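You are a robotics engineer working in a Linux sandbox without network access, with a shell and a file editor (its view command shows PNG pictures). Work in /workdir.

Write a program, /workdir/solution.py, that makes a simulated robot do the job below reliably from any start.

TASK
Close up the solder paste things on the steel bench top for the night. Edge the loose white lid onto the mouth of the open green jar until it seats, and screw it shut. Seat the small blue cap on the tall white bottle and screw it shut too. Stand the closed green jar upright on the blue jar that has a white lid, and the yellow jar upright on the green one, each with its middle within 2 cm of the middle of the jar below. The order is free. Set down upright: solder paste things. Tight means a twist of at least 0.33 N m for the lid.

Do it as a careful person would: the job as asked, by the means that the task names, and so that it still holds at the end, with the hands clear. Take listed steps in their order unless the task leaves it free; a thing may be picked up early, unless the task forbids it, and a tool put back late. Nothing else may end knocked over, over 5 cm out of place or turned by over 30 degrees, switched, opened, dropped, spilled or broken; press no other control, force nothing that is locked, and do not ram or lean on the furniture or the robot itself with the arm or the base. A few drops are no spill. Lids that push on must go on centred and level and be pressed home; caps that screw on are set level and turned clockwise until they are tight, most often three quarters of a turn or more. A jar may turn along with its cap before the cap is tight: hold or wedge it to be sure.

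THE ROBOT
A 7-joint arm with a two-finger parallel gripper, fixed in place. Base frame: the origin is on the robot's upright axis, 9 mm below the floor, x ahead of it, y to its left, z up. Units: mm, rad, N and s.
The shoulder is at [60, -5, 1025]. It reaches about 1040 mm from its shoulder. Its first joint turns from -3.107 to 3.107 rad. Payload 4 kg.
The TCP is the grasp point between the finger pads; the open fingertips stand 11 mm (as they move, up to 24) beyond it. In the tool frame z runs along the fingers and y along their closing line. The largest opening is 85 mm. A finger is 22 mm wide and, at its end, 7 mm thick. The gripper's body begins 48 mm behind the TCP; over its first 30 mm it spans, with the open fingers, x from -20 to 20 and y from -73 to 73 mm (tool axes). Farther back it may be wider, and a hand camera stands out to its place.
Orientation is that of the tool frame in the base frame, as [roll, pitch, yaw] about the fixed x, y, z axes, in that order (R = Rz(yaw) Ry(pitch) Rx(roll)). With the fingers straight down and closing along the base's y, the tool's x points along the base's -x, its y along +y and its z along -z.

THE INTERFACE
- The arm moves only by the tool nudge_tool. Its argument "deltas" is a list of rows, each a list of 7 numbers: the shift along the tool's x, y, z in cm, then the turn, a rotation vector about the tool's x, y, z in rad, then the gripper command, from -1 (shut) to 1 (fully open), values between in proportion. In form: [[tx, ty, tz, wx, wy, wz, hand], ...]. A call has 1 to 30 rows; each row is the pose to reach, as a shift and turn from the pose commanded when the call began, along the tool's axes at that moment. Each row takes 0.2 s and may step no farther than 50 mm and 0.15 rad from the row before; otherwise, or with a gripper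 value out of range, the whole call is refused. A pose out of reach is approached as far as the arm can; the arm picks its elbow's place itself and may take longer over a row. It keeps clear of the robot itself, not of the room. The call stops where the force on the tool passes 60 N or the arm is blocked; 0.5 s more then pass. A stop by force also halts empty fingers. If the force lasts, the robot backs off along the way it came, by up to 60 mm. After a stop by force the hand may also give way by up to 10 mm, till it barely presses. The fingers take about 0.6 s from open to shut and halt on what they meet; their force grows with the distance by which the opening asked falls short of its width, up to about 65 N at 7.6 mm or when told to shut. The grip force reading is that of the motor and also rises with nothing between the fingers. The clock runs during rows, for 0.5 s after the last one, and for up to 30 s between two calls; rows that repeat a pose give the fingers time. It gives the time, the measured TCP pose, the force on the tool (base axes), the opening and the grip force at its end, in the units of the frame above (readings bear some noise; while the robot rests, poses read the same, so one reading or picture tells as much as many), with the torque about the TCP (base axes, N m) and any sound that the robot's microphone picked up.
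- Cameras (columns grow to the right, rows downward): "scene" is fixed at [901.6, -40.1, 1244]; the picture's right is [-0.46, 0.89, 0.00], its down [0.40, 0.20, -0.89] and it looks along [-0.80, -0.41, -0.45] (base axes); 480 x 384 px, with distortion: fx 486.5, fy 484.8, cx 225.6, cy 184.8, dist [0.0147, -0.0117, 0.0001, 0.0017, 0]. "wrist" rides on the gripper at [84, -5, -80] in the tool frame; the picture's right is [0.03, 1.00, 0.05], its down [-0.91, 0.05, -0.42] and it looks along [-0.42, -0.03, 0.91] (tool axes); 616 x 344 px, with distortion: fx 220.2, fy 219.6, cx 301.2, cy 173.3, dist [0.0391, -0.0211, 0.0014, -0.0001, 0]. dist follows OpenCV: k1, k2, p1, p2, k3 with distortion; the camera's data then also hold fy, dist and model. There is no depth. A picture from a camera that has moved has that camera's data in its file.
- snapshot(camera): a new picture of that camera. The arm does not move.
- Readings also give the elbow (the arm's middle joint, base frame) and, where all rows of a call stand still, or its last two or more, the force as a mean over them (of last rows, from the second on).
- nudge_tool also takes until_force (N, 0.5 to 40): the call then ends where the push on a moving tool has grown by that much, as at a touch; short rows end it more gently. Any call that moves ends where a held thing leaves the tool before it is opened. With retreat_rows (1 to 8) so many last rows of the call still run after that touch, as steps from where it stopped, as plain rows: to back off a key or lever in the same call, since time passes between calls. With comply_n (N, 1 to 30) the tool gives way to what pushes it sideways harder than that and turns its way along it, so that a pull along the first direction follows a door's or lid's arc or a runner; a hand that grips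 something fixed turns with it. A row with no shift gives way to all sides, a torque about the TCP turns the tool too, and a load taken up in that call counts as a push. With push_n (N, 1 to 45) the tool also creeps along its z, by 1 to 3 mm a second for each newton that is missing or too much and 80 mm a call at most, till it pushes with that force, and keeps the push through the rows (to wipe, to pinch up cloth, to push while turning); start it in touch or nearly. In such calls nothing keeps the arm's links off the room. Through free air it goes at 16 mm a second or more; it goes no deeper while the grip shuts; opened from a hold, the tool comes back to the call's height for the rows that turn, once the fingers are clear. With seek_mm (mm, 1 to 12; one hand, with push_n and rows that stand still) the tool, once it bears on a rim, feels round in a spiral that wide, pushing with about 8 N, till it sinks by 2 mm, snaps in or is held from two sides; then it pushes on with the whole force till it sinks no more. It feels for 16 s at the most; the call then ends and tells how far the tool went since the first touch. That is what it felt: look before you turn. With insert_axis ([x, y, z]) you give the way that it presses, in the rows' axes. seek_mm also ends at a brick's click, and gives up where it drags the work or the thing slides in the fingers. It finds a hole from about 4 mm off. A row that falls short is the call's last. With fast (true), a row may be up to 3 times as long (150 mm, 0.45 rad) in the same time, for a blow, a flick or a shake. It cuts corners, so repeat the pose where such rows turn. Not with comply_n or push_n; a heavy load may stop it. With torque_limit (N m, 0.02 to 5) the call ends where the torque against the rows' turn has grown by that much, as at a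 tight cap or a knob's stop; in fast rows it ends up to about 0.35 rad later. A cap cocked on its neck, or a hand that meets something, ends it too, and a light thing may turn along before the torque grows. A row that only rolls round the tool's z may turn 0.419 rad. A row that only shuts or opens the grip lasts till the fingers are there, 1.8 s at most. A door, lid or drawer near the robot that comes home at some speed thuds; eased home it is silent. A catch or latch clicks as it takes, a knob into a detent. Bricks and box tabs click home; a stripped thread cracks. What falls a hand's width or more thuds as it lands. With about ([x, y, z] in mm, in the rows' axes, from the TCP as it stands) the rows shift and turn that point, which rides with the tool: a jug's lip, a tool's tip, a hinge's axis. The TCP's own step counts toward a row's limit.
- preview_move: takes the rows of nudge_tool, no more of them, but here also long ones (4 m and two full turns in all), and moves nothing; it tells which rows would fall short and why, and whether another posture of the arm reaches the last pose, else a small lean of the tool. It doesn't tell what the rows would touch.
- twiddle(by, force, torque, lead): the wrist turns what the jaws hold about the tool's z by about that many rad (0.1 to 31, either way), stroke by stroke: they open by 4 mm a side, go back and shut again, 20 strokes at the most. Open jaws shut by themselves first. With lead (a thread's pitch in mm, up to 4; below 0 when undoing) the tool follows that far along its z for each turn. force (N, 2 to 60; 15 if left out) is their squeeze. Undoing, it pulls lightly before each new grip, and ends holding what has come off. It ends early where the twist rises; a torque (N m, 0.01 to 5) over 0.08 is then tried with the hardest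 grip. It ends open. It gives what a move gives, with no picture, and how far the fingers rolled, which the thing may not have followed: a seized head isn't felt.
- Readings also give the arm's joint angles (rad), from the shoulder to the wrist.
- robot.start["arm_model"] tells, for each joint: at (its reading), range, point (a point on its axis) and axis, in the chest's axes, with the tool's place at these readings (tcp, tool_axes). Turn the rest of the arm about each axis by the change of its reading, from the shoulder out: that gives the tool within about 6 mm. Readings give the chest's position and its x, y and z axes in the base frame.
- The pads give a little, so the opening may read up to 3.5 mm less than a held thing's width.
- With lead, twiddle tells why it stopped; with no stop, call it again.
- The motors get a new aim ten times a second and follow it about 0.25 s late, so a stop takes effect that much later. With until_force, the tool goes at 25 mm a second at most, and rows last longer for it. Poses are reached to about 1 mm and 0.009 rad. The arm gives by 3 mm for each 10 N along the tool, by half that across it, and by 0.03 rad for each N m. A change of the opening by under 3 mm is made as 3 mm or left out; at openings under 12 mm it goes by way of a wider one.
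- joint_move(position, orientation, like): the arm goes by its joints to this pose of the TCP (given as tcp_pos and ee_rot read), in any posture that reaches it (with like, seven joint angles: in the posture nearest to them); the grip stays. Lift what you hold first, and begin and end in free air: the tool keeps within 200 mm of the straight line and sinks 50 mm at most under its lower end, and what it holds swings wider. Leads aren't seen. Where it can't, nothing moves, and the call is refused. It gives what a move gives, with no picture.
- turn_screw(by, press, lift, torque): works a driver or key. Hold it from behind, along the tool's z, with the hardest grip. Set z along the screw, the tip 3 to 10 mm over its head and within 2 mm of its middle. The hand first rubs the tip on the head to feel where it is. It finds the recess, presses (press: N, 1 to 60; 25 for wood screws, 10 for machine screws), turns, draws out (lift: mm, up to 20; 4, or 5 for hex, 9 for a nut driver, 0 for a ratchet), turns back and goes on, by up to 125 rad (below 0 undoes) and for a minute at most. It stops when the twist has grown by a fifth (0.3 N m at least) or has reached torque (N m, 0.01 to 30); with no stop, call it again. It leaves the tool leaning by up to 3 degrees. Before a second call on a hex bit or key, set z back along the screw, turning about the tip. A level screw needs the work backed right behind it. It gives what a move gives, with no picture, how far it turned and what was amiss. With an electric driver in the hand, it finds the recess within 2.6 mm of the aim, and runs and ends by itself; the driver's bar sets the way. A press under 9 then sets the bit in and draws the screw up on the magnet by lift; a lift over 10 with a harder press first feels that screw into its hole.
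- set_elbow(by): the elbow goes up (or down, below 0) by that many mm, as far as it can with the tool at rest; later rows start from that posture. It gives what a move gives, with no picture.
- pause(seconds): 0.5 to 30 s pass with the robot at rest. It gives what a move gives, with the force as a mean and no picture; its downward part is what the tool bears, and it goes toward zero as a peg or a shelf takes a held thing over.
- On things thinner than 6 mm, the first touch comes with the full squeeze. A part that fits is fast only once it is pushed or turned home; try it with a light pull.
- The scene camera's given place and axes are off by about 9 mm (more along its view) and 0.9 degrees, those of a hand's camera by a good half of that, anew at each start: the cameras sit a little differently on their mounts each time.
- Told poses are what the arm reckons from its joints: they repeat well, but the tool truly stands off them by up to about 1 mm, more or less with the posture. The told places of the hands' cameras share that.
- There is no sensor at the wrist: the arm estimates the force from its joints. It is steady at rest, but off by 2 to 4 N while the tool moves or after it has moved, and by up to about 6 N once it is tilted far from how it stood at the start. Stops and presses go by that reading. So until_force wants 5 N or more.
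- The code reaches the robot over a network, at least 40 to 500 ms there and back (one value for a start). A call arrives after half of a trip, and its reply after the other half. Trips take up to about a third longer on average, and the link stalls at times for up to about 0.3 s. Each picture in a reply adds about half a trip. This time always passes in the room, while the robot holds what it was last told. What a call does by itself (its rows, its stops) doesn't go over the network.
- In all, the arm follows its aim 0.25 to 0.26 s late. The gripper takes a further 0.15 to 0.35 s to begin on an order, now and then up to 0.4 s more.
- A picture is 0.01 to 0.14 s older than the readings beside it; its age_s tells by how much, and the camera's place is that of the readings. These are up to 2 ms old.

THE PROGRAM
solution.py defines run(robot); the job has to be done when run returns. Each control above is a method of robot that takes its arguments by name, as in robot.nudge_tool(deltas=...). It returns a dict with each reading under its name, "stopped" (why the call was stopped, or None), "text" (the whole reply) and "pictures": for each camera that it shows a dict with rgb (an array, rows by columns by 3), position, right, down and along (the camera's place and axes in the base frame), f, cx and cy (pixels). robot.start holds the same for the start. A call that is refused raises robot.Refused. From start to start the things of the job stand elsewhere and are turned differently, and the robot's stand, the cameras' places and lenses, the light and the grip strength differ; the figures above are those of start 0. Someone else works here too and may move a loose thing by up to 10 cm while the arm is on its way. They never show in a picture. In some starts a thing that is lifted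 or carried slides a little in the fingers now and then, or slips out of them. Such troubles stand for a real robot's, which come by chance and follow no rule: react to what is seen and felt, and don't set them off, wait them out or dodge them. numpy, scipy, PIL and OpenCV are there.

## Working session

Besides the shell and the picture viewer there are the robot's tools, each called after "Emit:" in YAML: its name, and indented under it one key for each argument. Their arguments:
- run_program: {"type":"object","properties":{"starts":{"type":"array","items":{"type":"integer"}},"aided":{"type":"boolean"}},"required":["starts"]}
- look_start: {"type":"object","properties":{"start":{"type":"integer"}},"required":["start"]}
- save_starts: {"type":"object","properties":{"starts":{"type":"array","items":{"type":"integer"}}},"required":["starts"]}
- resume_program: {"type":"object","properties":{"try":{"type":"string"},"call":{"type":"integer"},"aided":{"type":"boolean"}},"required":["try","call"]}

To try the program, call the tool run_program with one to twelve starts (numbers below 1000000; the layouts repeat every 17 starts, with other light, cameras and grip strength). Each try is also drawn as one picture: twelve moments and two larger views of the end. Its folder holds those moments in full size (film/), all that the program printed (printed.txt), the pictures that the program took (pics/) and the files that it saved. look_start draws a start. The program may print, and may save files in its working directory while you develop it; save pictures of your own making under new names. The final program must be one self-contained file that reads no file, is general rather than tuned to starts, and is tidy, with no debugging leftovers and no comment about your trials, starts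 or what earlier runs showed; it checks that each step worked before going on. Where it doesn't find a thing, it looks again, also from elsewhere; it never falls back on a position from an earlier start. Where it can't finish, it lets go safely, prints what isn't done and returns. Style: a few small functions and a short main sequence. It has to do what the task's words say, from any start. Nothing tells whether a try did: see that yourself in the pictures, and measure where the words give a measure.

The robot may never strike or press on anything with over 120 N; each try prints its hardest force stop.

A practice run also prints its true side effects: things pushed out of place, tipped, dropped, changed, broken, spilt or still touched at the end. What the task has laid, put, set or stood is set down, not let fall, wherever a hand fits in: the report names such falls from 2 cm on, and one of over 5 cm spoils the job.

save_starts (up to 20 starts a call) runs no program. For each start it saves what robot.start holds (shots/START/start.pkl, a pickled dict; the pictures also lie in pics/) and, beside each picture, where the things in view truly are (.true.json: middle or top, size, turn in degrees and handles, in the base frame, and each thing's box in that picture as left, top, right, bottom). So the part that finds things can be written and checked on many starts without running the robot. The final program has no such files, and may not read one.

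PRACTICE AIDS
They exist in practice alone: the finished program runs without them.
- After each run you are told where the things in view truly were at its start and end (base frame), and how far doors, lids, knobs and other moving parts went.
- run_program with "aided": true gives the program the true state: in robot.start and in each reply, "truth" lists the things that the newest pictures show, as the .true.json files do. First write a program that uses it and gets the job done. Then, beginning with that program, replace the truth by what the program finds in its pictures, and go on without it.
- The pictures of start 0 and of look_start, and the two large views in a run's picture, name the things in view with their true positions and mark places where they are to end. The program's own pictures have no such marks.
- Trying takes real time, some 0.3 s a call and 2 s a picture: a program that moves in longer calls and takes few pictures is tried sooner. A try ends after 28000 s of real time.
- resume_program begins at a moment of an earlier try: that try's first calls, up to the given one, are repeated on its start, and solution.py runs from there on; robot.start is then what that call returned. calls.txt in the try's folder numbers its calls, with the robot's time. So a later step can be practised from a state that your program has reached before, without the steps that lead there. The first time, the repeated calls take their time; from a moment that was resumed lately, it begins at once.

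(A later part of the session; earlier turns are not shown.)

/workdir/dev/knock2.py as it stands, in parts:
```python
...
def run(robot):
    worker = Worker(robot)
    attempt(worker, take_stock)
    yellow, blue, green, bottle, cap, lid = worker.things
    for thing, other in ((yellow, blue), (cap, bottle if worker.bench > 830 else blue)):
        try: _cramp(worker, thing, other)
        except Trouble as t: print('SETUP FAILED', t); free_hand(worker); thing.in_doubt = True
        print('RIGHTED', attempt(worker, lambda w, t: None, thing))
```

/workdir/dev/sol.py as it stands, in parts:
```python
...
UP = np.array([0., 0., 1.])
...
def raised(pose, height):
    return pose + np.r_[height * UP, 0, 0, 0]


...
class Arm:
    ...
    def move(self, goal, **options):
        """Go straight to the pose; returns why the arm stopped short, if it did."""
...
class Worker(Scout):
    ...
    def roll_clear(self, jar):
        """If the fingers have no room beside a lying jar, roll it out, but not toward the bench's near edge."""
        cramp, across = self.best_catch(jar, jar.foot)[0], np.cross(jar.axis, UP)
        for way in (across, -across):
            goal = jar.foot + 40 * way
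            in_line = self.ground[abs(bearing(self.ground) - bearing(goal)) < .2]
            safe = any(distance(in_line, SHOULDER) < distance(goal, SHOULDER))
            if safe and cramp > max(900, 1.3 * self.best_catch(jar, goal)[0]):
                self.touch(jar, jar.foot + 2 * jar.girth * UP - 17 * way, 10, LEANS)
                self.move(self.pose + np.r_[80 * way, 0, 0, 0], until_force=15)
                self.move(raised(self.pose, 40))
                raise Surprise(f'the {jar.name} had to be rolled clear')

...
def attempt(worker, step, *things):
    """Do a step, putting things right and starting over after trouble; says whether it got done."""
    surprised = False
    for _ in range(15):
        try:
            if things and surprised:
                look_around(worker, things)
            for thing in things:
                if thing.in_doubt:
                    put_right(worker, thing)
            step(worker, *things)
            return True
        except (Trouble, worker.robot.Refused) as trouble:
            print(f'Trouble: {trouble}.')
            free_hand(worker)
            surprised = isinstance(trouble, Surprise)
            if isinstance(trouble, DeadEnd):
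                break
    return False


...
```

Emit:
run_program:
  starts: [3,9,1]
  aided: true

```text
start 3: the program ran to its end; ended at 1089 s after 476 calls; force stops 0; side effects: none; picture: runs/029_start3/film.png
truly, at the start (base frame, mm): solder paste jar middle [549.0, -444.0, 854.0], turned -145.0 degrees; alcohol bottle middle [234.0, -374.0, 921.0], turned 39.0 degrees; solder paste jar middle [559.0, -156.0, 854.0], turned -161.0 degrees; solder paste jar middle [646.0, -58.0, 854.0], turned 61.0 degrees; lid middle [355.0, -315.0, 828.0], turned 0.0 degrees; lid middle [559.0, -156.0, 887.0], turned -161.0 degrees; lid middle [470.0, -378.0, 825.0], turned 25.0 degrees; viscometer spindle middle [607.0, -574.0, 1071.0], turned to 0.0 degrees (shut 0.0, open 360.0); viscometer power switch middle [537.0, -509.0, 864.0], turned to 0.0 degrees (shut 0.0, open 90.0); lid middle [646.0, -58.0, 887.0], turned 61.0 degrees; viscometer head middle [643.0, -611.0, 1169.0], slid to 0.0 (shut 0.0, open 58.0); paste mixer start button middle [729.0, -238.0, 871.0], slid to -0.0 (shut 0.0, open 4.0)
truly, at the end (base frame, mm): solder paste jar middle [549.0, -444.0, 854.0], turned -145.0 degrees; alcohol bottle middle [234.0, -374.0, 921.0], turned 39.0 degrees; solder paste jar middle [559.0, -156.0, 854.0], turned -161.0 degrees; solder paste jar middle [417.0, -262.0, 854.0], turned -145.0 degrees; lid middle [533.0, -334.0, 828.0], turned 30.0 degrees; lid middle [470.0, -378.0, 825.0], turned 25.0 degrees; lid middle [417.0, -262.0, 887.0], turned -145.0 degrees; viscometer power switch middle [537.0, -509.0, 864.0], turned to 0.0 degrees (shut 0.0, open 90.0); lid middle [559.0, -156.0, 887.0], turned -161.0 degrees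; paste mixer start button middle [729.0, -238.0, 871.0], slid to -0.0 (shut 0.0, open 4.0); spatulas drawer middle [496.0, -301.0, 645.0], slid to 0.0 (shut 0.0, open 374.0); paste spatula middle [405.0, -230.0, 625.0], turned -123.0 degrees; paste mixer time dial middle [795.0, -158.0, 864.0], turned to 0.0 degrees (shut 0.0, open 180.0); paste mixer lid middle [904.0, -260.0, 1032.0], turned to -0.0 degrees (shut 0.0, open 85.0); viscometer head middle [643.0, -611.0, 1169.0], slid to 0.0 (shut 0.0, open 58.0); paste mixer power switch middle [865.0, -83.0, 864.0], turned to 0.0 degrees (shut 0.0, open 90.0)
truly, parts that move: viscometer spindle turns from 0 (shut) to 360 (open) degrees: 0 at the start, 0 to 0 on the way, 0 at the end; viscometer power switch turns from 0 (shut) to 90 (open) degrees: 0 at the start, 0 to 0 on the way, 0 at the end; viscometer head slides from 0 (shut) to 58 (open) mm: 0 at the start, 0 to 0 on the way, 0 at the end; paste mixer start button slides from 0 (shut) to 4 (open) mm: -0 at the start, -0 to -0 on the way, -0 at the end; paste mixer time dial turns from 0 (shut) to 180 (open) degrees: 0 at the start, 0 to 0 on the way, 0 at the end; paste mixer lid turns from 0 (shut) to 85 (open) degrees: -0 at the start, -0 to -0 on the way, -0 at the end; spatulas drawer slides from 0 (shut) to 374 (open) mm: 0 at the start, 0 to 0 on the way, 0 at the end; paste mixer power switch turns from 0 (shut) to 90 (open) degrees: 0 at the start, 0 to 0 on the way, 0 at the end
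CRAMP yellow jar blue jar 395 [ 499. -256.  817.]
Trouble: the yellow jar is not standing where it was.
RIGHTED True
CRAMP cap blue jar 600 [ 527. -270.  817.]
Trouble: the cap is not standing where it was.
Trouble: the cap is upside down.
RIGHTED True

start 9: the program ran to its end; ended at 1187 s after 710 calls; force stops 0; side effects: old paste tipped; picture: runs/029_start9/film.png
truly, at the start (base frame, mm): solder paste jar middle [357.0, -497.0, 881.0], turned -1.0 degrees; alcohol bottle middle [-2.0, -459.0, 950.0], turned 172.0 degrees; solder paste jar middle [426.0, -368.0, 881.0], turned -177.0 degrees; solder paste jar middle [556.0, -374.0, 881.0], turned -6.0 degrees; lid middle [426.0, -368.0, 915.0], turned -177.0 degrees; lid middle [556.0, -374.0, 915.0], turned -6.0 degrees; lid middle [162.0, -375.0, 855.0], turned 19.0 degrees; paste mixer start button middle [441.0, -571.0, 898.0], slid to -0.0 (shut 0.0, open 4.0); paste mixer time dial middle [546.0, -552.0, 892.0], turned to 0.0 degrees (shut 0.0, open 180.0); lid middle [217.0, -513.0, 851.0], turned 48.0 degrees
truly, at the end (base frame, mm): solder paste jar middle [357.0, -497.0, 881.0], turned -1.0 degrees; alcohol bottle middle [-2.0, -459.0, 950.0], turned 172.0 degrees; solder paste jar middle [426.0, -368.0, 881.0], turned -177.0 degrees; solder paste jar middle [288.0, -429.0, 878.0], turned 21.0 degrees; lid middle [178.0, -391.0, 855.0], turned -103.0 degrees; lid middle [275.0, -397.0, 878.0], turned 21.0 degrees; lid middle [217.0, -513.0, 851.0], turned 48.0 degrees; lid middle [426.0, -368.0, 915.0], turned -177.0 degrees; spatulas drawer middle [218.0, -462.0, 667.0], slid to 0.0 (shut 0.0, open 384.0); viscometer power switch middle [110.0, -651.0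, 892.0], turned to 0.0 degrees (shut 0.0, open 90.0); paste spatula middle [194.0, -340.0, 645.0], turned -170.0 degrees; paste mixer start button middle [441.0, -571.0, 898.0], slid to -0.0 (shut 0.0, open 4.0); paste mixer time dial middle [546.0, -552.0, 892.0], turned to 0.0 degrees (shut 0.0, open 180.0); viscometer spindle middle [120.0, -750.0, 1104.0], turned to 0.0 degrees (shut 0.0, open 360.0)
truly, parts that move: paste mixer start button slides from 0 (shut) to 4 (open) mm: -0 at the start, -0 to -0 on the way, -0 at the end; paste mixer time dial turns from 0 (shut) to 180 (open) degrees: 0 at the start, 0 to 0 on the way, 0 at the end; paste mixer lid turns from 0 (shut) to 85 (open) degrees: -0 at the start, -0 to -0 on the way, -0 at the end; paste mixer power switch turns from 0 (shut) to 90 (open) degrees: 0 at the start, 0 to 0 on the way, 0 at the end; viscometer spindle turns from 0 (shut) to 360 (open) degrees: 0 at the start, 0 to 0 on the way, 0 at the end; viscometer power switch turns from 0 (shut) to 90 (open) degrees: 0 at the start, 0 to 0 on the way, 0 at the end; viscometer head slides from 0 (shut) to 59 (open) mm: 0 at the start, 0 to 0 on the way, 0 at the end; spatulas drawer slides from 0 (shut) to 384 (open) mm: 0 at the start, 0 to 0 on the way, 0 at the end
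CRAMP yellow jar blue jar 442 [ 317. -412.  843.]
Trouble: the yellow jar is not standing where it was.
Trouble: the yellow jar had to be rolled clear.
Trouble: the yellow jar had to be rolled clear.
Trouble: the yellow jar had to be rolled clear.
Trouble: the yellow jar had to be rolled clear.
Trouble: the yellow jar had to be rolled clear.
Trouble: the yellow jar had to be rolled clear.
RIGHTED False
CRAMP cap bottle 1140 [ 124. -424.  843.]
SETUP FAILED the cap is not in the fingers
Trouble: the cap is not standing where it was.
RIGHTED True

start 1: the program ran to its end; ended at 1308 s after 748 calls; force stops 0; side effects: none; picture: runs/029_start1/film.png
truly, at the start (base frame, mm): solder paste jar middle [520.0, -217.0, 801.0], turned -92.0 degrees; alcohol bottle middle [202.0, -328.0, 862.0], turned -114.0 degrees; solder paste jar middle [526.0, -72.0, 801.0], turned -138.0 degrees; solder paste jar middle [637.0, 4.0, 801.0], turned 63.0 degrees; lid middle [344.0, -215.0, 777.0], turned 93.0 degrees; viscometer spindle middle [554.0, -492.0, 1001.0], turned to 0.0 degrees (shut 0.0, open 360.0); viscometer head middle [586.0, -526.0, 1092.0], slid to 0.0 (shut 0.0, open 53.0); lid middle [456.0, -300.0, 773.0], turned 95.0 degrees
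truly, at the end (base frame, mm): solder paste jar middle [520.0, -217.0, 801.0], turned -92.0 degrees; alcohol bottle middle [202.0, -328.0, 862.0], turned -114.0 degrees; solder paste jar middle [526.0, -71.0, 801.0], turned -138.0 degrees; solder paste jar middle [354.0, -295.0, 801.0], turned -35.0 degrees; lid middle [402.0, -137.0, 777.0], turned -117.0 degrees; lid middle [526.0, -71.0, 831.0], turned -138.0 degrees; lid middle [354.0, -295.0, 831.0], turned -35.0 degrees; lid middle [456.0, -300.0, 773.0], turned 95.0 degrees; spatulas drawer middle [456.0, -237.0, 608.0], slid to 0.0 (shut 0.0, open 346.0); paste mixer start button middle [673.0, -183.0, 816.0], slid to -0.0 (shut 0.0, open 4.0); viscometer power switch middle [490.0, -430.0, 810.0], turned to 0.0 degrees (shut 0.0, open 90.0); paste mixer time dial middle [735.0, -110.0, 810.0], turned to 0.0 degrees (shut 0.0, open 180.0); paste mixer power switch middle [802.0, -42.0, 810.0], turned to 0.0 degrees (shut 0.0, open 90.0); viscometer spindle middle [554.0, -492.0, 1001.0], turned to 0.0 degrees (shut 0.0, open 360.0)
truly, parts that move: viscometer spindle turns from 0 (shut) to 360 (open) degrees: 0 at the start, 0 to 0 on the way, 0 at the end; viscometer head slides from 0 (shut) to 53 (open) mm: 0 at the start, 0 to 0 on the way, 0 at the end; viscometer power switch turns from 0 (shut) to 90 (open) degrees: 0 at the start, 0 to 0 on the way, 0 at the end; paste mixer start button slides from 0 (shut) to 4 (open) mm: -0 at the start, -0 to -0 on the way, -0 at the end; paste mixer lid turns from 0 (shut) to 85 (open) degrees: -0 at the start, -0 to -0 on the way, -0 at the end; paste mixer time dial turns from 0 (shut) to 180 (open) degrees: 0 at the start, 0 to 0 on the way, 0 at the end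; spatulas drawer slides from 0 (shut) to 346 (open) mm: 0 at the start, 0 to 0 on the way, 0 at the end; paste mixer power switch turns from 0 (shut) to 90 (open) degrees: 0 at the start, 0 to 0 on the way, 0 at the end
CRAMP yellow jar blue jar 405 [ 447. -153.  765.]
Trouble: the yellow jar is not standing where it was.
Trouble: the yellow jar had to be rolled clear.
Trouble: the yellow jar had to be rolled clear.
RIGHTED True
CRAMP cap blue jar 543 [ 447. -156.  765.]
Trouble: the cap is not standing where it was.
Trouble: the cap is upside down.
Trouble: the cap is not standing where it was.
Trouble: the cap is upside down.
RIGHTED True
```

```bash
cd /workdir && cp dev/sol_v5.py solution.py; grep -n "##\|FALLEN\|TRUE.*jar\|CATCH" runs/029_start9/log.txt | sed 's/ rel .*//' | cut -c1-105 | head -28; echo; grep -n "##\|FALLEN\|TRUE\|CATCH\|feel_top \[" runs/029_start1/log.txt | sed 's/ rel .*//' | cut -c1-105
```

```text
75:## CRAMP yellow jar blue jar 442 [ 317. -412.  843.]
103:   TRUE 25 te jar [ 362. -393.  878.] tilt 90
106:## Trouble: the yellow jar is not standing where it was.
113:   FALLEN yellow jar 0.79322583484301 [ 360.81 -391.59  842.52] [-0.38  0.92  0.  ]
119:   CATCH [ 361. -392.  843.] 4738 [ 360.81 -391.59  885.35   -0.25    0.      0.  ]
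120:   CATCH [ 398. -376.  843.] 5363 [ 397.77 -376.29  885.35   -0.38    0.      0.  ]
121:   CATCH [ 324. -407.  843.] 683 [ 322.37 -403.88  884.58   -0.13    0.     -0.45]
129:## Trouble: the yellow jar had to be rolled clear.
135:   TRUE 45 te jar [ 333. -406.  877.] tilt 91
137:   FALLEN yellow jar 0.751946004590302 [ 332.81 -403.59  842.52] [-0.38  0.92  0.  ]
143:   CATCH [ 333. -404.  843.] 1378 [ 332.81 -403.59  885.35   -0.25    0.      0.  ]
144:   CATCH [ 370. -388.  843.] 5713 [ 369.77 -388.29  885.35   -0.25    0.      0.  ]
145:   CATCH [ 296. -419.  843.] 0 [ 295.86 -418.9   885.35   -0.12    0.      0.  ]
152:## Trouble: the yellow jar had to be rolled clear.
158:   FALLEN yellow jar 0.8013928890950117 [ 332.81 -403.59  842.52] [-0.38  0.92  0.  ]
164:   CATCH [ 333. -404.  843.] 1378 [ 332.81 -403.59  885.35   -0.25    0.      0.  ]
165:   CATCH [ 370. -388.  843.] 5713 [ 369.77 -388.29  885.35   -0.25    0.      0.  ]
166:   CATCH [ 296. -419.  843.] 0 [ 295.86 -418.9   885.35   -0.12    0.      0.  ]
173:## Trouble: the yellow jar had to be rolled clear.
179:   FALLEN yellow jar 0.7197220210063114 [ 332.81 -403.59  842.52] [-0.38  0.92  0.  ]
185:   CATCH [ 333. -404.  843.] 1378 [ 332.81 -403.59  885.35   -0.25    0.      0.  ]
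186:   CATCH [ 370. -388.  843.] 5713 [ 369.77 -388.29  885.35   -0.25    0.      0.  ]
187:   CATCH [ 296. -419.  843.] 0 [ 295.86 -418.9   885.35   -0.12    0.      0.  ]
194:## Trouble: the yellow jar had to be rolled clear.
200:   FALLEN yellow jar 0.8065352835545294 [ 332.81 -403.59  842.52] [-0.38  0.92  0.  ]
206:   CATCH [ 333. -404.  843.] 1378 [ 332.81 -403.59  885.35   -0.25    0.      0.  ]
207:   CATCH [ 370. -388.  843.] 5713 [ 369.77 -388.29  885.35   -0.25    0.      0.  ]
208:   CATCH [ 296. -419.  843.] 0 [ 295.86 -418.9   885.35   -0.12    0.      0.  ]

32:   RES feel_top [30] 837.9
79:## CRAMP yellow jar blue jar 405 [ 447. -153.  765.]
109:   TRUE 25 te jar [ 485. -119.  798.] tilt 90
110:   TRUE 25 lid [463. -97. 798.] tilt 90
112:## Trouble: the yellow jar is not standing where it was.
118:   FALLEN yellow jar 0.7417553458652808 [ 482.54 -120.97  765.42] [-0.71  0.71  0.  ]
124:   CATCH [ 483. -121.  765.] 3953 [ 482.54 -120.97  807.1     2.62    0.      0.  ]
125:   CATCH [511. -93. 765.] 4065 [510.82 -92.68 807.1    2.5    0.     0.  ]
126:   CATCH [ 454. -149.  765.] 666 [ 454.25 -149.25  807.1    -0.5     0.      0.  ]
134:## Trouble: the yellow jar had to be rolled clear.
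140:   TRUE 45 te jar [ 462. -142.  797.] tilt 91
141:   TRUE 47 lid [ 440. -120.  796.] tilt 91
142:   FALLEN yellow jar 0.6518325060733889 [ 462.54 -140.97  765.42] [-0.71  0.71  0.  ]
148:   CATCH [ 463. -141.  765.] 1337 [ 462.54 -140.97  807.1     2.62    0.      0.  ]
149:   CATCH [ 491. -113.  765.] 4611 [ 490.82 -112.68  807.1     2.62    0.      0.  ]
150:   CATCH [ 434. -169.  765.] 0 [ 434.25 -169.25  807.1    -0.38    0.      0.  ]
157:## Trouble: the yellow jar had to be rolled clear.
163:   TRUE 64 te jar [ 439. -165.  797.] tilt 91
164:   TRUE 65 lid [ 418. -143.  796.] tilt 91
165:   FALLEN yellow jar 0.8168784133151775 [ 438.54 -164.97  765.42] [-0.71  0.71  0.  ]
171:   CATCH [ 439. -165.  765.] 24 [ 438.54 -164.97  807.1     2.75    0.      0.  ]
172:   CATCH [ 467. -137.  765.] 2327 [ 467.81 -137.76  806.99    2.63    0.     -0.15]
173:   CATCH [ 410. -193.  765.] 237 [ 410.25 -193.25  807.1    -0.25    0.      0.  ]
175:   CATCH [ 439. -165.  765.] 24 [ 438.54 -164.97  807.1     2.75    0.      0.  ]
210:   TRUE 83 te jar [ 354. -295.  801.] tilt 0
211:   TRUE 83 lid [ 354. -295.  831.] tilt 0
217:## RIGHTED True
262:## CRAMP cap blue jar 543 [ 447. -156.  765.]
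287:   TRUE 87 lid [ 492. -109.  785.] tilt 90
289:## Trouble: the cap is not standing where it was.
300:   FALLEN cap 0.848481578188498 [ 491.02 -111.45  765.42] [ 0.71 -0.71  0.  ]
303:   CATCH [ 491. -111.  765.] 336 [ 491.02 -111.45  798.79   -2.12    0.      0.  ]
342:   TRUE 107 lid [ 405. -175.  777.] tilt 180
356:   RES feel_top [10] 776.0
357:## Trouble: the cap is upside down.
363:   CATCH [ 406. -176.  765.] 0 [ 405.84 -176.22  795.47   -2.75    0.      0.  ]
414:   TRUE 109 lid [ 401. -136.  777.] tilt 180
416:## Trouble: the cap is not standing where it was.
444:   RES feel_top [10] 776.5
445:## Trouble: the cap is upside down.
451:   CATCH [ 402. -137.  765.] 0 [ 401.7  -136.7   795.47   -2.75    0.      0.  ]
505:   RES feel_top [10] 787.1
506:## RIGHTED True
```

```bash
cd /workdir && sed -n 364,416p runs/029_start1/log.txt | grep -v "settle\|approach>travel" | sed 's/put_right>stand_up>//; s/Tz [^ ]* //; s/stopped in row.*/STOP/; s/turn_over>//' | cut -c1-150; sed -n 148,151p runs/029_start9/log.txt | sed 's/put_right>stand_up>//' | cut -c1-150
```

```text
t1007 approach>grip 1 406.1 -176.3 899.2 | -2.74 -0.002 -0.002 F 0.8 -1.3 -1.8 w 69.2 g 0.0 q7 -2.53 ez 1414 
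t1014 grasp>move 3 406.2 -175.9 795.5 | -2.75 -0.002 -0.002 F 0.5 -1.3 -1.6 w 69.2 g 0.0 q7 -2.44 ez 1374 
t1015 grasp>grip 1 406.2 -175.8 795.5 | -2.75 -0.002 -0.002 F 0.6 -1.2 -1.9 w 37.7 g 52.3 q7 -2.44 ez 1374 
t1016 grasp>move 1 405.5 -176.8 820.2 | -2.75 0.001 0.002 F -0.6 -0.7 -1.6 w 37.7 g 51.7 q7 -2.46 ez 1386 
t1020 travel>move 13 408.8 -173.5 820.3 | -1.00 0.004 -0.002 F -1.5 0.5 -2.1 w 37.7 g 51.8 q7 -1.12 ez 1387 
t1022 lower>move 2 408.9 -173.2 795.4 | -1.00 0.004 -0.002 F -1.3 -2.0 -2.7 w 37.7 g 51.9 q7 -1.14 ez 1375 STOP
t1023 let_go>grip 1 408.2 -173.8 795.2 | -1.00 0.000 0.005 F -1.3 -1.2 -3.7 w 58.5 g 0.0 q7 -1.13 ez 1375 
t1024 let_go>move 2 408.3 -173.9 837.6 | -1.00 0.000 0.005 F -1.2 0.3 -1.4 w 58.5 g 0.1 q7 -1.10 ez 1395 
t1025 let_go>grip 1 408.3 -173.9 837.6 | -1.00 0.000 0.005 F -1.5 0.3 -1.2 w 85.3 g 0.0 q7 -1.10 ez 1395 
t1026 let_go 0 408.3 -173.9 837.6 | -1.00 0.000 0.005 F -1.5 0.3 -1.1 w 85.3 g 0.1 q7 -1.10 ez 1395  out of reach, approached as far as the arm can: r
t1027 approach>grip 1 408.3 -173.9 837.6 | -1.00 0.000 0.005 F -1.5 0.1 -1.3 w 69.2 g 0.0 q7 -1.10 ez 1395 
t1035 grasp>move 4 407.0 -162.4 789.1 | -1.02 0.004 -1.009 F 0.5 3.3 -1.2 w 69.2 g 0.0 q7 -2.67 ez 1188 
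t1038 grasp>grip 1 407.8 -161.7 789.2 | -1.03 0.004 -1.007 F -0.7 2.5 -0.8 w 37.7 g 51.3 q7 -2.67 ez 1189 
t1039 grasp>move 1 407.1 -161.1 813.8 | -1.03 -0.003 -1.013 F -0.2 2.3 -1.4 w 37.7 g 51.3 q7 -2.61 ez 1219 
t1040 travel>move 2 406.6 -161.3 860.1 | -1.02 -0.004 -1.011 F 0.1 2.0 -1.8 w 37.7 g 51.6 q7 -2.51 ez 1273 
t1044 travel>move 13 409.9 -181.8 859.6 | -0.99 0.001 0.559 F -0.8 -1.9 -3.0 w 37.7 g 50.9 q7 -0.71 ez 1331 
t1046 travel>move 2 409.4 -181.0 820.8 | -0.99 0.001 0.559 F -0.4 -2.4 -2.0 w 37.7 g 50.5 q7 -0.70 ez 1311 
t1048 lower>move 2 409.3 -181.2 797.7 | -0.99 0.001 0.560 F -1.0 -2.1 -1.5 w 37.7 g 50.4 q7 -0.68 ez 1298 STOP
t1049 let_go>grip 1 409.2 -181.1 797.6 | -0.99 0.001 0.560 F -0.6 -2.2 -2.1 w 57.7 g 0.0 q7 -0.68 ez 1298 
t1050 let_go>move 2 411.6 -203.6 833.6 | -0.94 0.001 0.559 F -0.5 -2.9 -3.4 w 57.7 g 0.0 q7 -0.68 ez 1311 
t1051 let_go>grip 1 411.6 -203.6 833.5 | -0.94 0.001 0.559 F -0.6 -2.9 -3.6 w 85.3 g 0.2 q7 -0.68 ez 1311 
t1052 let_go 0 411.6 -203.7 833.5 | -0.94 -0.000 0.560 F 0.3 -3.1 -1.6 w 85.3 g 0.1 q7 -0.61 ez 1315  out of reach, approached as far as the arm can: 
t1053 approach>grip 1 411.6 -203.6 833.5 | -0.94 -0.000 0.560 F 0.5 -2.9 -1.4 w 69.2 g 0.2 q7 -0.61 ez 1315 
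t1064 grasp>move 4 404.7 -156.3 791.8 | -1.03 -0.006 -1.010 F -1.8 3.4 -1.9 w 69.2 g 0.1 q7 -2.77 ez 1207 
t1068 grasp>grip 1 406.3 -156.2 792.1 | -1.03 -0.003 -1.019 F -1.4 1.9 -1.4 w 36.9 g 34.2 q7 -2.70 ez 1193 
t1069 grasp>move 1 405.5 -156.7 817.6 | -1.02 0.001 -1.005 F -1.6 2.3 -1.8 w 36.9 g 33.6 q7 -2.64 ez 1227 
t1070 travel>move 2 405.7 -156.3 862.5 | -1.03 0.000 -1.007 F -1.5 2.7 -2.1 w 36.9 g 34.3 q7 -2.54 ez 1281 
t1074 travel>move 13 408.2 -181.2 862.0 | -0.98 0.005 0.555 F 0.1 -2.0 -2.4 w 36.9 g 34.0 q7 -0.70 ez 1334 
t1077 travel>move 2 410.8 -181.0 818.9 | -0.99 0.001 0.562 F 0.5 -2.8 -2.2 w 36.9 g 34.0 q7 -0.70 ez 1309 
t1080 lower>move 2 409.0 -181.3 791.3 | -0.98 -0.006 0.561 F -0.9 -2.3 -0.8 w 36.9 g 33.7 q7 -0.68 ez 1293 STOP
t1081 let_go>grip 1 409.0 -181.3 791.3 | -0.98 -0.006 0.561 F -0.6 -2.1 -2.1 w 57.2 g 0.0 q7 -0.68 ez 1293 
t1083 let_go>move 2 411.7 -204.3 827.2 | -0.93 -0.006 0.561 F 0.6 -2.7 -2.5 w 57.2 g 0.1 q7 -0.68 ez 1306 
t1084 let_go>grip 1 411.8 -204.2 827.2 | -0.94 -0.006 0.561 F 0.5 -2.6 -2.4 w 85.3 g 0.0 q7 -0.68 ez 1306 
t1085 let_go 0 411.7 -204.3 827.2 | -0.93 -0.006 0.561 F -0.9 -3.4 -1.7 w 85.3 g 0.0 q7 -0.62 ez 1310  out of reach, approached as far as the arm can:
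t1086 put_right>line_up>locate>look_down_on>travel>move 2 411.7 -203.8 871.6 | -0.94 -0.006 0.558 F -0.1 -2.4 -2.2 w 85.3 g 0.0 q7 -0.64 ez 1332 
t1089 put_right>line_up>locate>look_down_on>travel>move 8 375.8 -94.8 870.9 | -0.93 0.006 0.005 F 0.2 -1.5 -1.9 w 85.3 g 0.0 q7 -1.00 ez 1423 
t1091 put_right>line_up>locate>look_down_on>travel>move 2 374.9 -94.6 833.7 | -0.92 0.001 0.000 F -1.1 -2.0 -0.4 w 85.3 g 0.0 q7 -1.03 ez 1411 
   pic 109 put_right>line_up>locate>look_down_on>look
   TRUE 109 lid [ 401. -136.  777.] tilt 180 rel [47.8 -9.  57.2]
   pinpoint cap [ 408.04 -173.89  786.49] None 
## Trouble: the cap is not standing where it was.
t470 roll_clear>touch>travel>move 2 348.7 -397.0 962.2 | 1.63 0.005 -0.002 F 0.0 0.3 1.5 Tz 0.13 w 0.0 g 35.5 q7 1.54 ez 1391 
t472 roll_clear>touch>move 2 349.2 -397.5 934.1 | 1.63 -0.002 0.005 F 0.3 0.2 1.4 Tz 0.14 w 0.0 g 35.7 q7 1.52 ez 1386 stopped in row 2: the force on 
t475 roll_clear>move 3 274.3 -428.3 933.7 | 1.63 -0.004 0.000 F 1.6 0.4 0.1 Tz 0.1 w 0.0 g 35.5 q7 1.56 ez 1393 
t476 roll_clear>move 2 274.3 -428.0 973.6 | 1.63 -0.006 0.000 F -0.2 0.5 -0.4 Tz 0.01 w 0.0 g 35.2 q7 1.57 ez 1401 
```

```bash
cd /workdir && python - <<'E'
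s=open('dev/sol.py').read()
def rep(a,b):
    global s
    assert s.count(a)==1,(s.count(a),a)
    s=s.replace(a,b)
rep("                self.move(self.pose + np.r_[80 * way, 0, 0, 0], until_force=15)\n","                self.move(raised(self.pose, -3))\n                self.move(self.pose + np.r_[80 * way - 2 * UP, 0, 0, 0], until_force=25)\n")
rep("max(900, 1.3","max(1400, 1.3")
open('dev/sol.py','w').write(s)
k=open('dev/knock2.py').read()
k=k.replace("((yellow, blue), (cap, bottle if worker.bench > 830 else blue))","((yellow, blue), (green, bottle))")
open('dev/knock2.py','w').write(k)
E
sed 's/for _ in range(15):/for _ in range(7):/' dev/sol.py | cat - dev/knock2.py dev/wrap.py > solution.py; python -c "import ast;ast.parse(open('solution.py').read())"
```

```text
(no output)
```

Emit:
run_program:
  starts: [9,1,5]
  aided: true

```text
start 9: the program ran to its end; ended at 856 s after 463 calls; force stops 0; side effects: none; picture: runs/030_start9/film.png
truly, at the start (base frame, mm): solder paste jar middle [357.0, -497.0, 881.0], turned -1.0 degrees; alcohol bottle middle [-2.0, -459.0, 950.0], turned 172.0 degrees; solder paste jar middle [426.0, -368.0, 881.0], turned -177.0 degrees; solder paste jar middle [556.0, -374.0, 881.0], turned -6.0 degrees; lid middle [426.0, -368.0, 915.0], turned -177.0 degrees; lid middle [556.0, -374.0, 915.0], turned -6.0 degrees; lid middle [162.0, -375.0, 855.0], turned 19.0 degrees; paste mixer start button middle [441.0, -571.0, 898.0], slid to -0.0 (shut 0.0, open 4.0); paste mixer time dial middle [546.0, -552.0, 892.0], turned to 0.0 degrees (shut 0.0, open 180.0); lid middle [217.0, -513.0, 851.0], turned 48.0 degrees
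truly, at the end (base frame, mm): solder paste jar middle [378.0, -477.0, 881.0], turned 8.0 degrees; alcohol bottle middle [-2.0, -459.0, 950.0], turned 172.0 degrees; solder paste jar middle [426.0, -368.0, 881.0], turned -177.0 degrees; solder paste jar middle [261.0, -410.0, 881.0], turned -44.0 degrees; lid middle [426.0, -368.0, 915.0], turned -177.0 degrees; paste mixer start button middle [441.0, -571.0, 898.0], slid to -0.0 (shut 0.0, open 4.0); lid middle [261.0, -410.0, 915.0], turned -44.0 degrees; paste mixer time dial middle [546.0, -552.0, 892.0], turned to 0.0 degrees (shut 0.0, open 180.0); lid middle [217.0, -513.0, 851.0], turned 48.0 degrees; lid middle [162.0, -375.0, 855.0], turned 19.0 degrees; paste mixer power switch middle [651.0, -541.0, 892.0], turned to 0.0 degrees (shut 0.0, open 90.0); paste mixer lid middle [562.0, -705.0, 1064.0], turned to -0.0 degrees (shut 0.0, open 85.0); viscometer power switch middle [110.0, -651.0, 892.0], turned to 0.0 degrees (shut 0.0, open 90.0); spatulas drawer middle [218.0, -462.0, 667.0], slid to 0.0 (shut 0.0, open 384.0); paste spatula middle [194.0, -340.0, 645.0], turned -170.0 degrees
truly, parts that move: paste mixer start button slides from 0 (shut) to 4 (open) mm: -0 at the start, -0 to -0 on the way, -0 at the end; paste mixer time dial turns from 0 (shut) to 180 (open) degrees: 0 at the start, 0 to 0 on the way, 0 at the end; paste mixer lid turns from 0 (shut) to 85 (open) degrees: -0 at the start, -0 to -0 on the way, -0 at the end; paste mixer power switch turns from 0 (shut) to 90 (open) degrees: 0 at the start, 0 to 0 on the way, 0 at the end; viscometer spindle turns from 0 (shut) to 360 (open) degrees: 0 at the start, 0 to 0 on the way, 0 at the end; viscometer power switch turns from 0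 (shut) to 90 (open) degrees: 0 at the start, 0 to 0 on the way, 0 at the end; viscometer head slides from 0 (shut) to 59 (open) mm: 0 at the start, 0 to 0 on the way, 0 at the end; spatulas drawer slides from 0 (shut) to 384 (open) mm: 0 at the start, 0 to 0 on the way, 0 at the end
CRAMP yellow jar blue jar 442 [ 317. -412.  843.]
Trouble: the yellow jar is not standing where it was.
RIGHTED True
CRAMP open jar bottle 1179 [ 130. -477.  843.]
SETUP FAILED the hand met something on its way to the open jar
Trouble: the hand met something on its way to the open jar.
Trouble: the open jar had to be rolled clear.
RIGHTED True

start 1: the program ran to its end; ended at 1213 s after 718 calls; force stops 0; side effects: old paste tipped; bench paste was pushed out of place; picture: runs/030_start1/film.png
truly, at the start (base frame, mm): solder paste jar middle [520.0, -217.0, 801.0], turned -92.0 degrees; alcohol bottle middle [202.0, -328.0, 862.0], turned -114.0 degrees; solder paste jar middle [526.0, -72.0, 801.0], turned -138.0 degrees; solder paste jar middle [637.0, 4.0, 801.0], turned 63.0 degrees; lid middle [344.0, -215.0, 777.0], turned 93.0 degrees; viscometer spindle middle [554.0, -492.0, 1001.0], turned to 0.0 degrees (shut 0.0, open 360.0); viscometer head middle [586.0, -526.0, 1092.0], slid to 0.0 (shut 0.0, open 53.0); lid middle [456.0, -300.0, 773.0], turned 95.0 degrees
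truly, at the end (base frame, mm): solder paste jar middle [480.0, -125.0, 801.0], turned -95.0 degrees; alcohol bottle middle [202.0, -328.0, 862.0], turned -114.0 degrees; solder paste jar middle [647.0, 35.0, 801.0], turned -120.0 degrees; solder paste jar middle [631.0, -24.0, 797.0], turned 53.0 degrees; lid middle [344.0, -215.0, 777.0], turned 93.0 degrees; lid middle [606.0, -6.0, 796.0], turned 53.0 degrees; lid middle [456.0, -300.0, 773.0], turned 95.0 degrees; paste mixer start button middle [673.0, -183.0, 816.0], slid to -0.0 (shut 0.0, open 4.0); lid middle [647.0, 35.0, 831.0], turned -120.0 degrees; paste mixer time dial middle [735.0, -110.0, 810.0], turned to 0.0 degrees (shut 0.0, open 180.0); spatulas drawer middle [456.0, -237.0, 608.0], slid to 0.0 (shut 0.0, open 346.0); viscometer power switch middle [490.0, -430.0, 810.0], turned to 0.0 degrees (shut 0.0, open 90.0); paste mixer power switch middle [802.0, -42.0, 810.0], turned to 0.0 degrees (shut 0.0, open 90.0); paste mixer lid middle [834.0, -207.0, 966.0], turned to -0.0 degrees (shut 0.0, open 85.0); viscometer spindle middle [554.0, -492.0, 1001.0], turned to 0.0 degrees (shut 0.0, open 360.0)
truly, parts that move: viscometer spindle turns from 0 (shut) to 360 (open) degrees: 0 at the start, 0 to 0 on the way, 0 at the end; viscometer head slides from 0 (shut) to 53 (open) mm: 0 at the start, 0 to 0 on the way, 0 at the end; viscometer power switch turns from 0 (shut) to 90 (open) degrees: 0 at the start, 0 to 0 on the way, 0 at the end; paste mixer start button slides from 0 (shut) to 4 (open) mm: -0 at the start, -0 to -0 on the way, -0 at the end; paste mixer lid turns from 0 (shut) to 85 (open) degrees: -0 at the start, -0 to -0 on the way, -0 at the end; paste mixer time dial turns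 from 0 (shut) to 180 (open) degrees: 0 at the start, 0 to 0 on the way, 0 at the end; spatulas drawer slides from 0 (shut) to 346 (open) mm: 0 at the start, 0 to 0 on the way, 0 at the end; paste mixer power switch turns from 0 (shut) to 90 (open) degrees: 0 at the start, 0 to 0 on the way, 0 at the end
CRAMP yellow jar blue jar 406 [ 447. -153.  766.]
Trouble: the yellow jar is not standing where it was.
Trouble: the yellow jar had to be rolled clear.
Trouble: the yellow jar had to be rolled clear.
Trouble: the yellow jar had to be rolled clear.
Trouble: the yellow jar had to be rolled clear.
Trouble: the yellow jar is not standing where it was.
Trouble: the yellow jar had to be rolled clear.
RIGHTED False
CRAMP open jar bottle 1297 [ 319. -282.  766.]
SETUP FAILED the hand met something on its way
RIGHTED True

start 5: the program ran to its end; ended at 708 s after 345 calls; force stops 0; side effects: none; picture: runs/030_start5/film.png
truly, at the start (base frame, mm): solder paste jar middle [283.0, -563.0, 805.0], turned -114.0 degrees; alcohol bottle middle [-16.0, -560.0, 867.0], turned 2.0 degrees; solder paste jar middle [315.0, -457.0, 805.0], turned 159.0 degrees; solder paste jar middle [436.0, -436.0, 805.0], turned 10.0 degrees; lid middle [42.0, -426.0, 781.0], turned -12.0 degrees
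truly, at the end (base frame, mm): solder paste jar middle [392.0, -457.0, 805.0], turned -175.0 degrees; alcohol bottle middle [-16.0, -560.0, 867.0], turned 2.0 degrees; solder paste jar middle [315.0, -457.0, 805.0], turned 159.0 degrees; solder paste jar middle [189.0, -476.0, 805.0], turned -2.0 degrees; lid middle [315.0, -457.0, 835.0], turned 159.0 degrees; paste mixer start button middle [403.0, -619.0, 820.0], slid to -0.0 (shut 0.0, open 4.0); paste mixer time dial middle [498.0, -606.0, 814.0], turned to -0.0 degrees (shut 0.0, open 180.0); lid middle [189.0, -476.0, 835.0], turned -2.0 degrees; paste mixer power switch middle [593.0, -599.0, 814.0], turned to 0.0 degrees (shut 0.0, open 90.0); paste mixer lid middle [508.0, -744.0, 971.0], turned to -0.0 degrees (shut 0.0, open 85.0); lid middle [102.0, -571.0, 777.0], turned 5.0 degrees; lid middle [42.0, -426.0, 781.0], turned -12.0 degrees; viscometer power switch middle [100.0, -682.0, 814.0], turned to 0.0 degrees (shut 0.0, open 90.0); viscometer spindle middle [106.0, -772.0, 1007.0], turned to 0.0 degrees (shut 0.0, open 360.0)
truly, parts that move: viscometer spindle turns from 0 (shut) to 360 (open) degrees: 0 at the start, 0 to 0 on the way, 0 at the end; viscometer head slides from 0 (shut) to 54 (open) mm: 0 at the start, 0 to 0 on the way, 0 at the end; viscometer power switch turns from 0 (shut) to 90 (open) degrees: 0 at the start, 0 to 0 on the way, 0 at the end; paste mixer start button slides from 0 (shut) to 4 (open) mm: -0 at the start, -0 to -0 on the way, -0 at the end; paste mixer time dial turns from 0 (shut) to 180 (open) degrees: -0 at the start, -0 to -0 on the way, -0 at the end; paste mixer lid turns from 0 (shut) to 85 (open) degrees: -0 at the start, -0 to -0 on the way, -0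 at the end; spatulas drawer slides from 0 (shut) to 348 (open) mm: 0 at the start, 0 to 0 on the way, 0 at the end; paste mixer power switch turns from 0 (shut) to 90 (open) degrees: 0 at the start, 0 to 0 on the way, 0 at the end
CRAMP yellow jar blue jar 426 [ 224. -527.  770.]
Trouble: the yellow jar is not standing where it was.
Trouble: the yellow jar had to be rolled clear.
RIGHTED True
SETUP FAILED the hand met something on its way to the open jar
RIGHTED True
```

```bash
cd /workdir && cp dev/sol_v5.py solution.py; grep -n "##\|FALLEN\|TRUE.*jar\|CATCH\|search blue\|roll_clear>move" runs/030_start1/log.txt | sed 's/ rel .*//; s/put_right>stand_up>//; s/Tz.*ez//; s/stopped in row.*/STOP/' | cut -c1-120 | head -70
```

```text
14:   search blue jar 0.84 [532.5  -80.   756.36] err [ 6.5  -8.   -7.02]
38:   search blue jar 0.85 [527.5  -72.5  765.51] err [ 1.5 -0.5  3. ]
82:## CRAMP yellow jar blue jar 406 [ 447. -153.  766.]
112:   TRUE 25 te jar [ 486. -128.  797.] tilt 91
115:## Trouble: the yellow jar is not standing where it was.
121:   FALLEN yellow jar 0.7895181389778185 [ 487.   -128.78  765.51] [-0.5   0.87  0.  ]
122:   search blue jar 0.93 [527.5  -72.5  765.51] err [ 1.5 -0.5  3. ]
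127:   CATCH [ 487. -129.  766.] 2800 [ 488.44 -131.28  806.75    2.38    0.     -0.3 ]
128:   CATCH [ 522. -109.  766.] 1690 [ 521.64 -108.78  807.19    2.25    0.      0.  ]
133:t371 roll_clear>move 1 471.8 -136.9 850.3 | -1.62 0.007 -0.002 F -1.4 -0.5 5.2  1378 
134:t375 roll_clear>move 3 542.5 -97.5 848.3 | -1.62 0.009 -0.005 F -0.7 -0.7 1.5  1352 
135:t376 roll_clear>move 2 541.6 -97.4 886.1 | -1.62 0.007 -0.002 F -0.2 -0.6 -1.0  1365 
136:## Trouble: the yellow jar had to be rolled clear.
142:   TRUE 45 te jar [554. -55. 801.] tilt 0
143:   TRUE 45 te jar [ 516. -112.  798.] tilt 90
146:   FALLEN yellow jar 0.6786726340238213 [ 515.   -112.78  765.51] [-0.5   0.87  0.  ]
147:   search blue jar 0.91 [555.   -55.   765.51] err [1. 0. 3.]
152:   CATCH [ 515. -113.  766.] 2282 [ 515.   -112.78  807.19   -0.88    0.      0.  ]
153:   CATCH [550. -93. 766.] 1718 [549.64 -92.78 807.19   2.25   0.     0.  ]
158:t488 roll_clear>move 1 500.1 -121.7 849.8 | 1.62 -0.004 0.002 F -0.5 -1.4 2.9  1371 
159:t492 roll_clear>move 3 570.1 -79.4 846.3 | 1.62 -0.004 0.008 F 0.9 0.8 2.2  1343 
160:t493 roll_clear>move 2 569.6 -80.5 884.9 | 1.62 0.002 0.002 F 0.2 0.3 -1.0  1356 
161:## Trouble: the yellow jar had to be rolled clear.
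167:   TRUE 64 te jar [578. -39. 801.] tilt 0
168:   TRUE 64 te jar [550. -94. 798.] tilt 90
171:   FALLEN yellow jar 0.7487679081463119 [551.   -96.78 765.51] [-0.61  0.79  0.  ]
172:   search blue jar 0.93 [580.   -40.   765.51] err [ 2. -1.  3.]
177:   CATCH [551. -97. 766.] 2991 [551.84 -97.97 807.08   2.38   0.    -0.15]
178:   CATCH [583. -72. 766.] 1700 [582.73 -72.42 807.19   2.38   0.     0.  ]
183:t609 roll_clear>move 1 537.6 -106.9 850.4 | -1.63 0.000 0.002 F -2.0 -0.3 5.1  1346 
184:t612 roll_clear>move 3 601.1 -56.7 848.7 | -1.63 0.006 0.007 F -0.5 0.5 2.4  1318 
185:t614 roll_clear>move 2 601.0 -57.8 885.7 | -1.63 0.006 0.007 F 1.0 -0.8 -2.4  1330 
186:## Trouble: the yellow jar had to be rolled clear.
192:   TRUE 83 te jar [606. -15. 801.] tilt 0
193:   TRUE 83 te jar [579. -75. 798.] tilt 90
196:   FALLEN yellow jar 0 None None
197:   search blue jar 0.92 [607.5  -17.5  765.51] err [ 1.5 -2.5  3. ]
204:   FALLEN yellow jar 0.8437327824957941 [579.   -76.78 765.51] [-0.71  0.71  0.  ]
205:   search blue jar 0.91 [607.5  -15.   765.51] err [1.5 0.  3. ]
210:   CATCH [579. -77. 766.] 3222 [579.   -76.78 807.19   2.5    0.     0.  ]
211:   CATCH [607. -48. 766.] 2078 [607.28 -48.49 807.19   2.38   0.     0.  ]
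216:t781 roll_clear>move 1 567.2 -89.0 850.6 | -1.63 0.004 -0.000 F -2.4 -0.1 4.4  1314 
217:t785 roll_clear>move 3 624.3 -31.9 848.1 | -1.63 0.008 -0.002 F -1.2 -1.1 1.3  1284 
218:t786 roll_clear>move 2 624.0 -32.0 886.2 | -1.63 0.006 0.002 F -0.1 -2.2 -1.7  1300 
219:## Trouble: the yellow jar had to be rolled clear.
225:   TRUE 121 te jar [628.   8. 801.] tilt 0
226:   TRUE 121 te jar [605. -49. 798.] tilt 90
230:   FALLEN yellow jar 0 None None
231:   search blue jar 0.92 [627.5    7.5  765.51] err [-0.5 -0.5  3. ]
240:## Trouble: the yellow jar is not standing where it was.
246:   FALLEN yellow jar 0.7823712681292594 [607.5  -48.5  765.51] [-0.71  0.71  0.  ]
247:   search blue jar 0.93 [630.     7.5  765.51] err [ 2.  -0.5  3. ]
252:   CATCH [608. -48. 766.] 3350 [607.5  -48.5  807.19   2.38   0.     0.  ]
253:   CATCH [636. -20. 766.] 1725 [635.78 -20.22 807.19   2.38   0.     0.  ]
259:t1010 roll_clear>move 1 596.0 -60.8 851.1 | -1.62 0.005 -0.002 F -0.6 -1.4 4.5  1313 
260:t1014 roll_clear>move 3 652.1 -5.1 845.7 | -1.62 0.001 -0.003 F -1.1 -2.5 -0.9  1278 
261:t1015 roll_clear>move 2 651.9 -3.8 885.7 | -1.62 0.002 -0.002 F -0.6 -0.6 -2.4  1292 
262:## Trouble: the yellow jar had to be rolled clear.
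267:## RIGHTED False
271:   TRUE 160 te jar [647.  35. 801.] tilt 0
272:   TRUE 160 te jar [631. -24. 797.] tilt 91
302:## CRAMP open jar bottle 1297 [ 319. -282.  766.]
323:## SETUP FAILED the hand met something on its way
328:   CATCH [ 319. -282.  766.] 409 [ 321.1  -287.35  805.48    2.76    0.     -0.6 ]
329:   CATCH [ 282. -296.  766.] 9960 [ 283.39 -300.22  806.22   -0.25    0.      0.45]
330:   CATCH [ 357. -268.  766.] 0 [ 356.58 -268.06  807.19   -0.5     0.      0.  ]
332:   CATCH [ 319. -282.  766.] 409 [ 321.1  -287.35  805.48    2.76    0.     -0.6 ]
370:   TRUE 162 te jar [ 480. -125.  801.] tilt 0
376:## RIGHTED True
```

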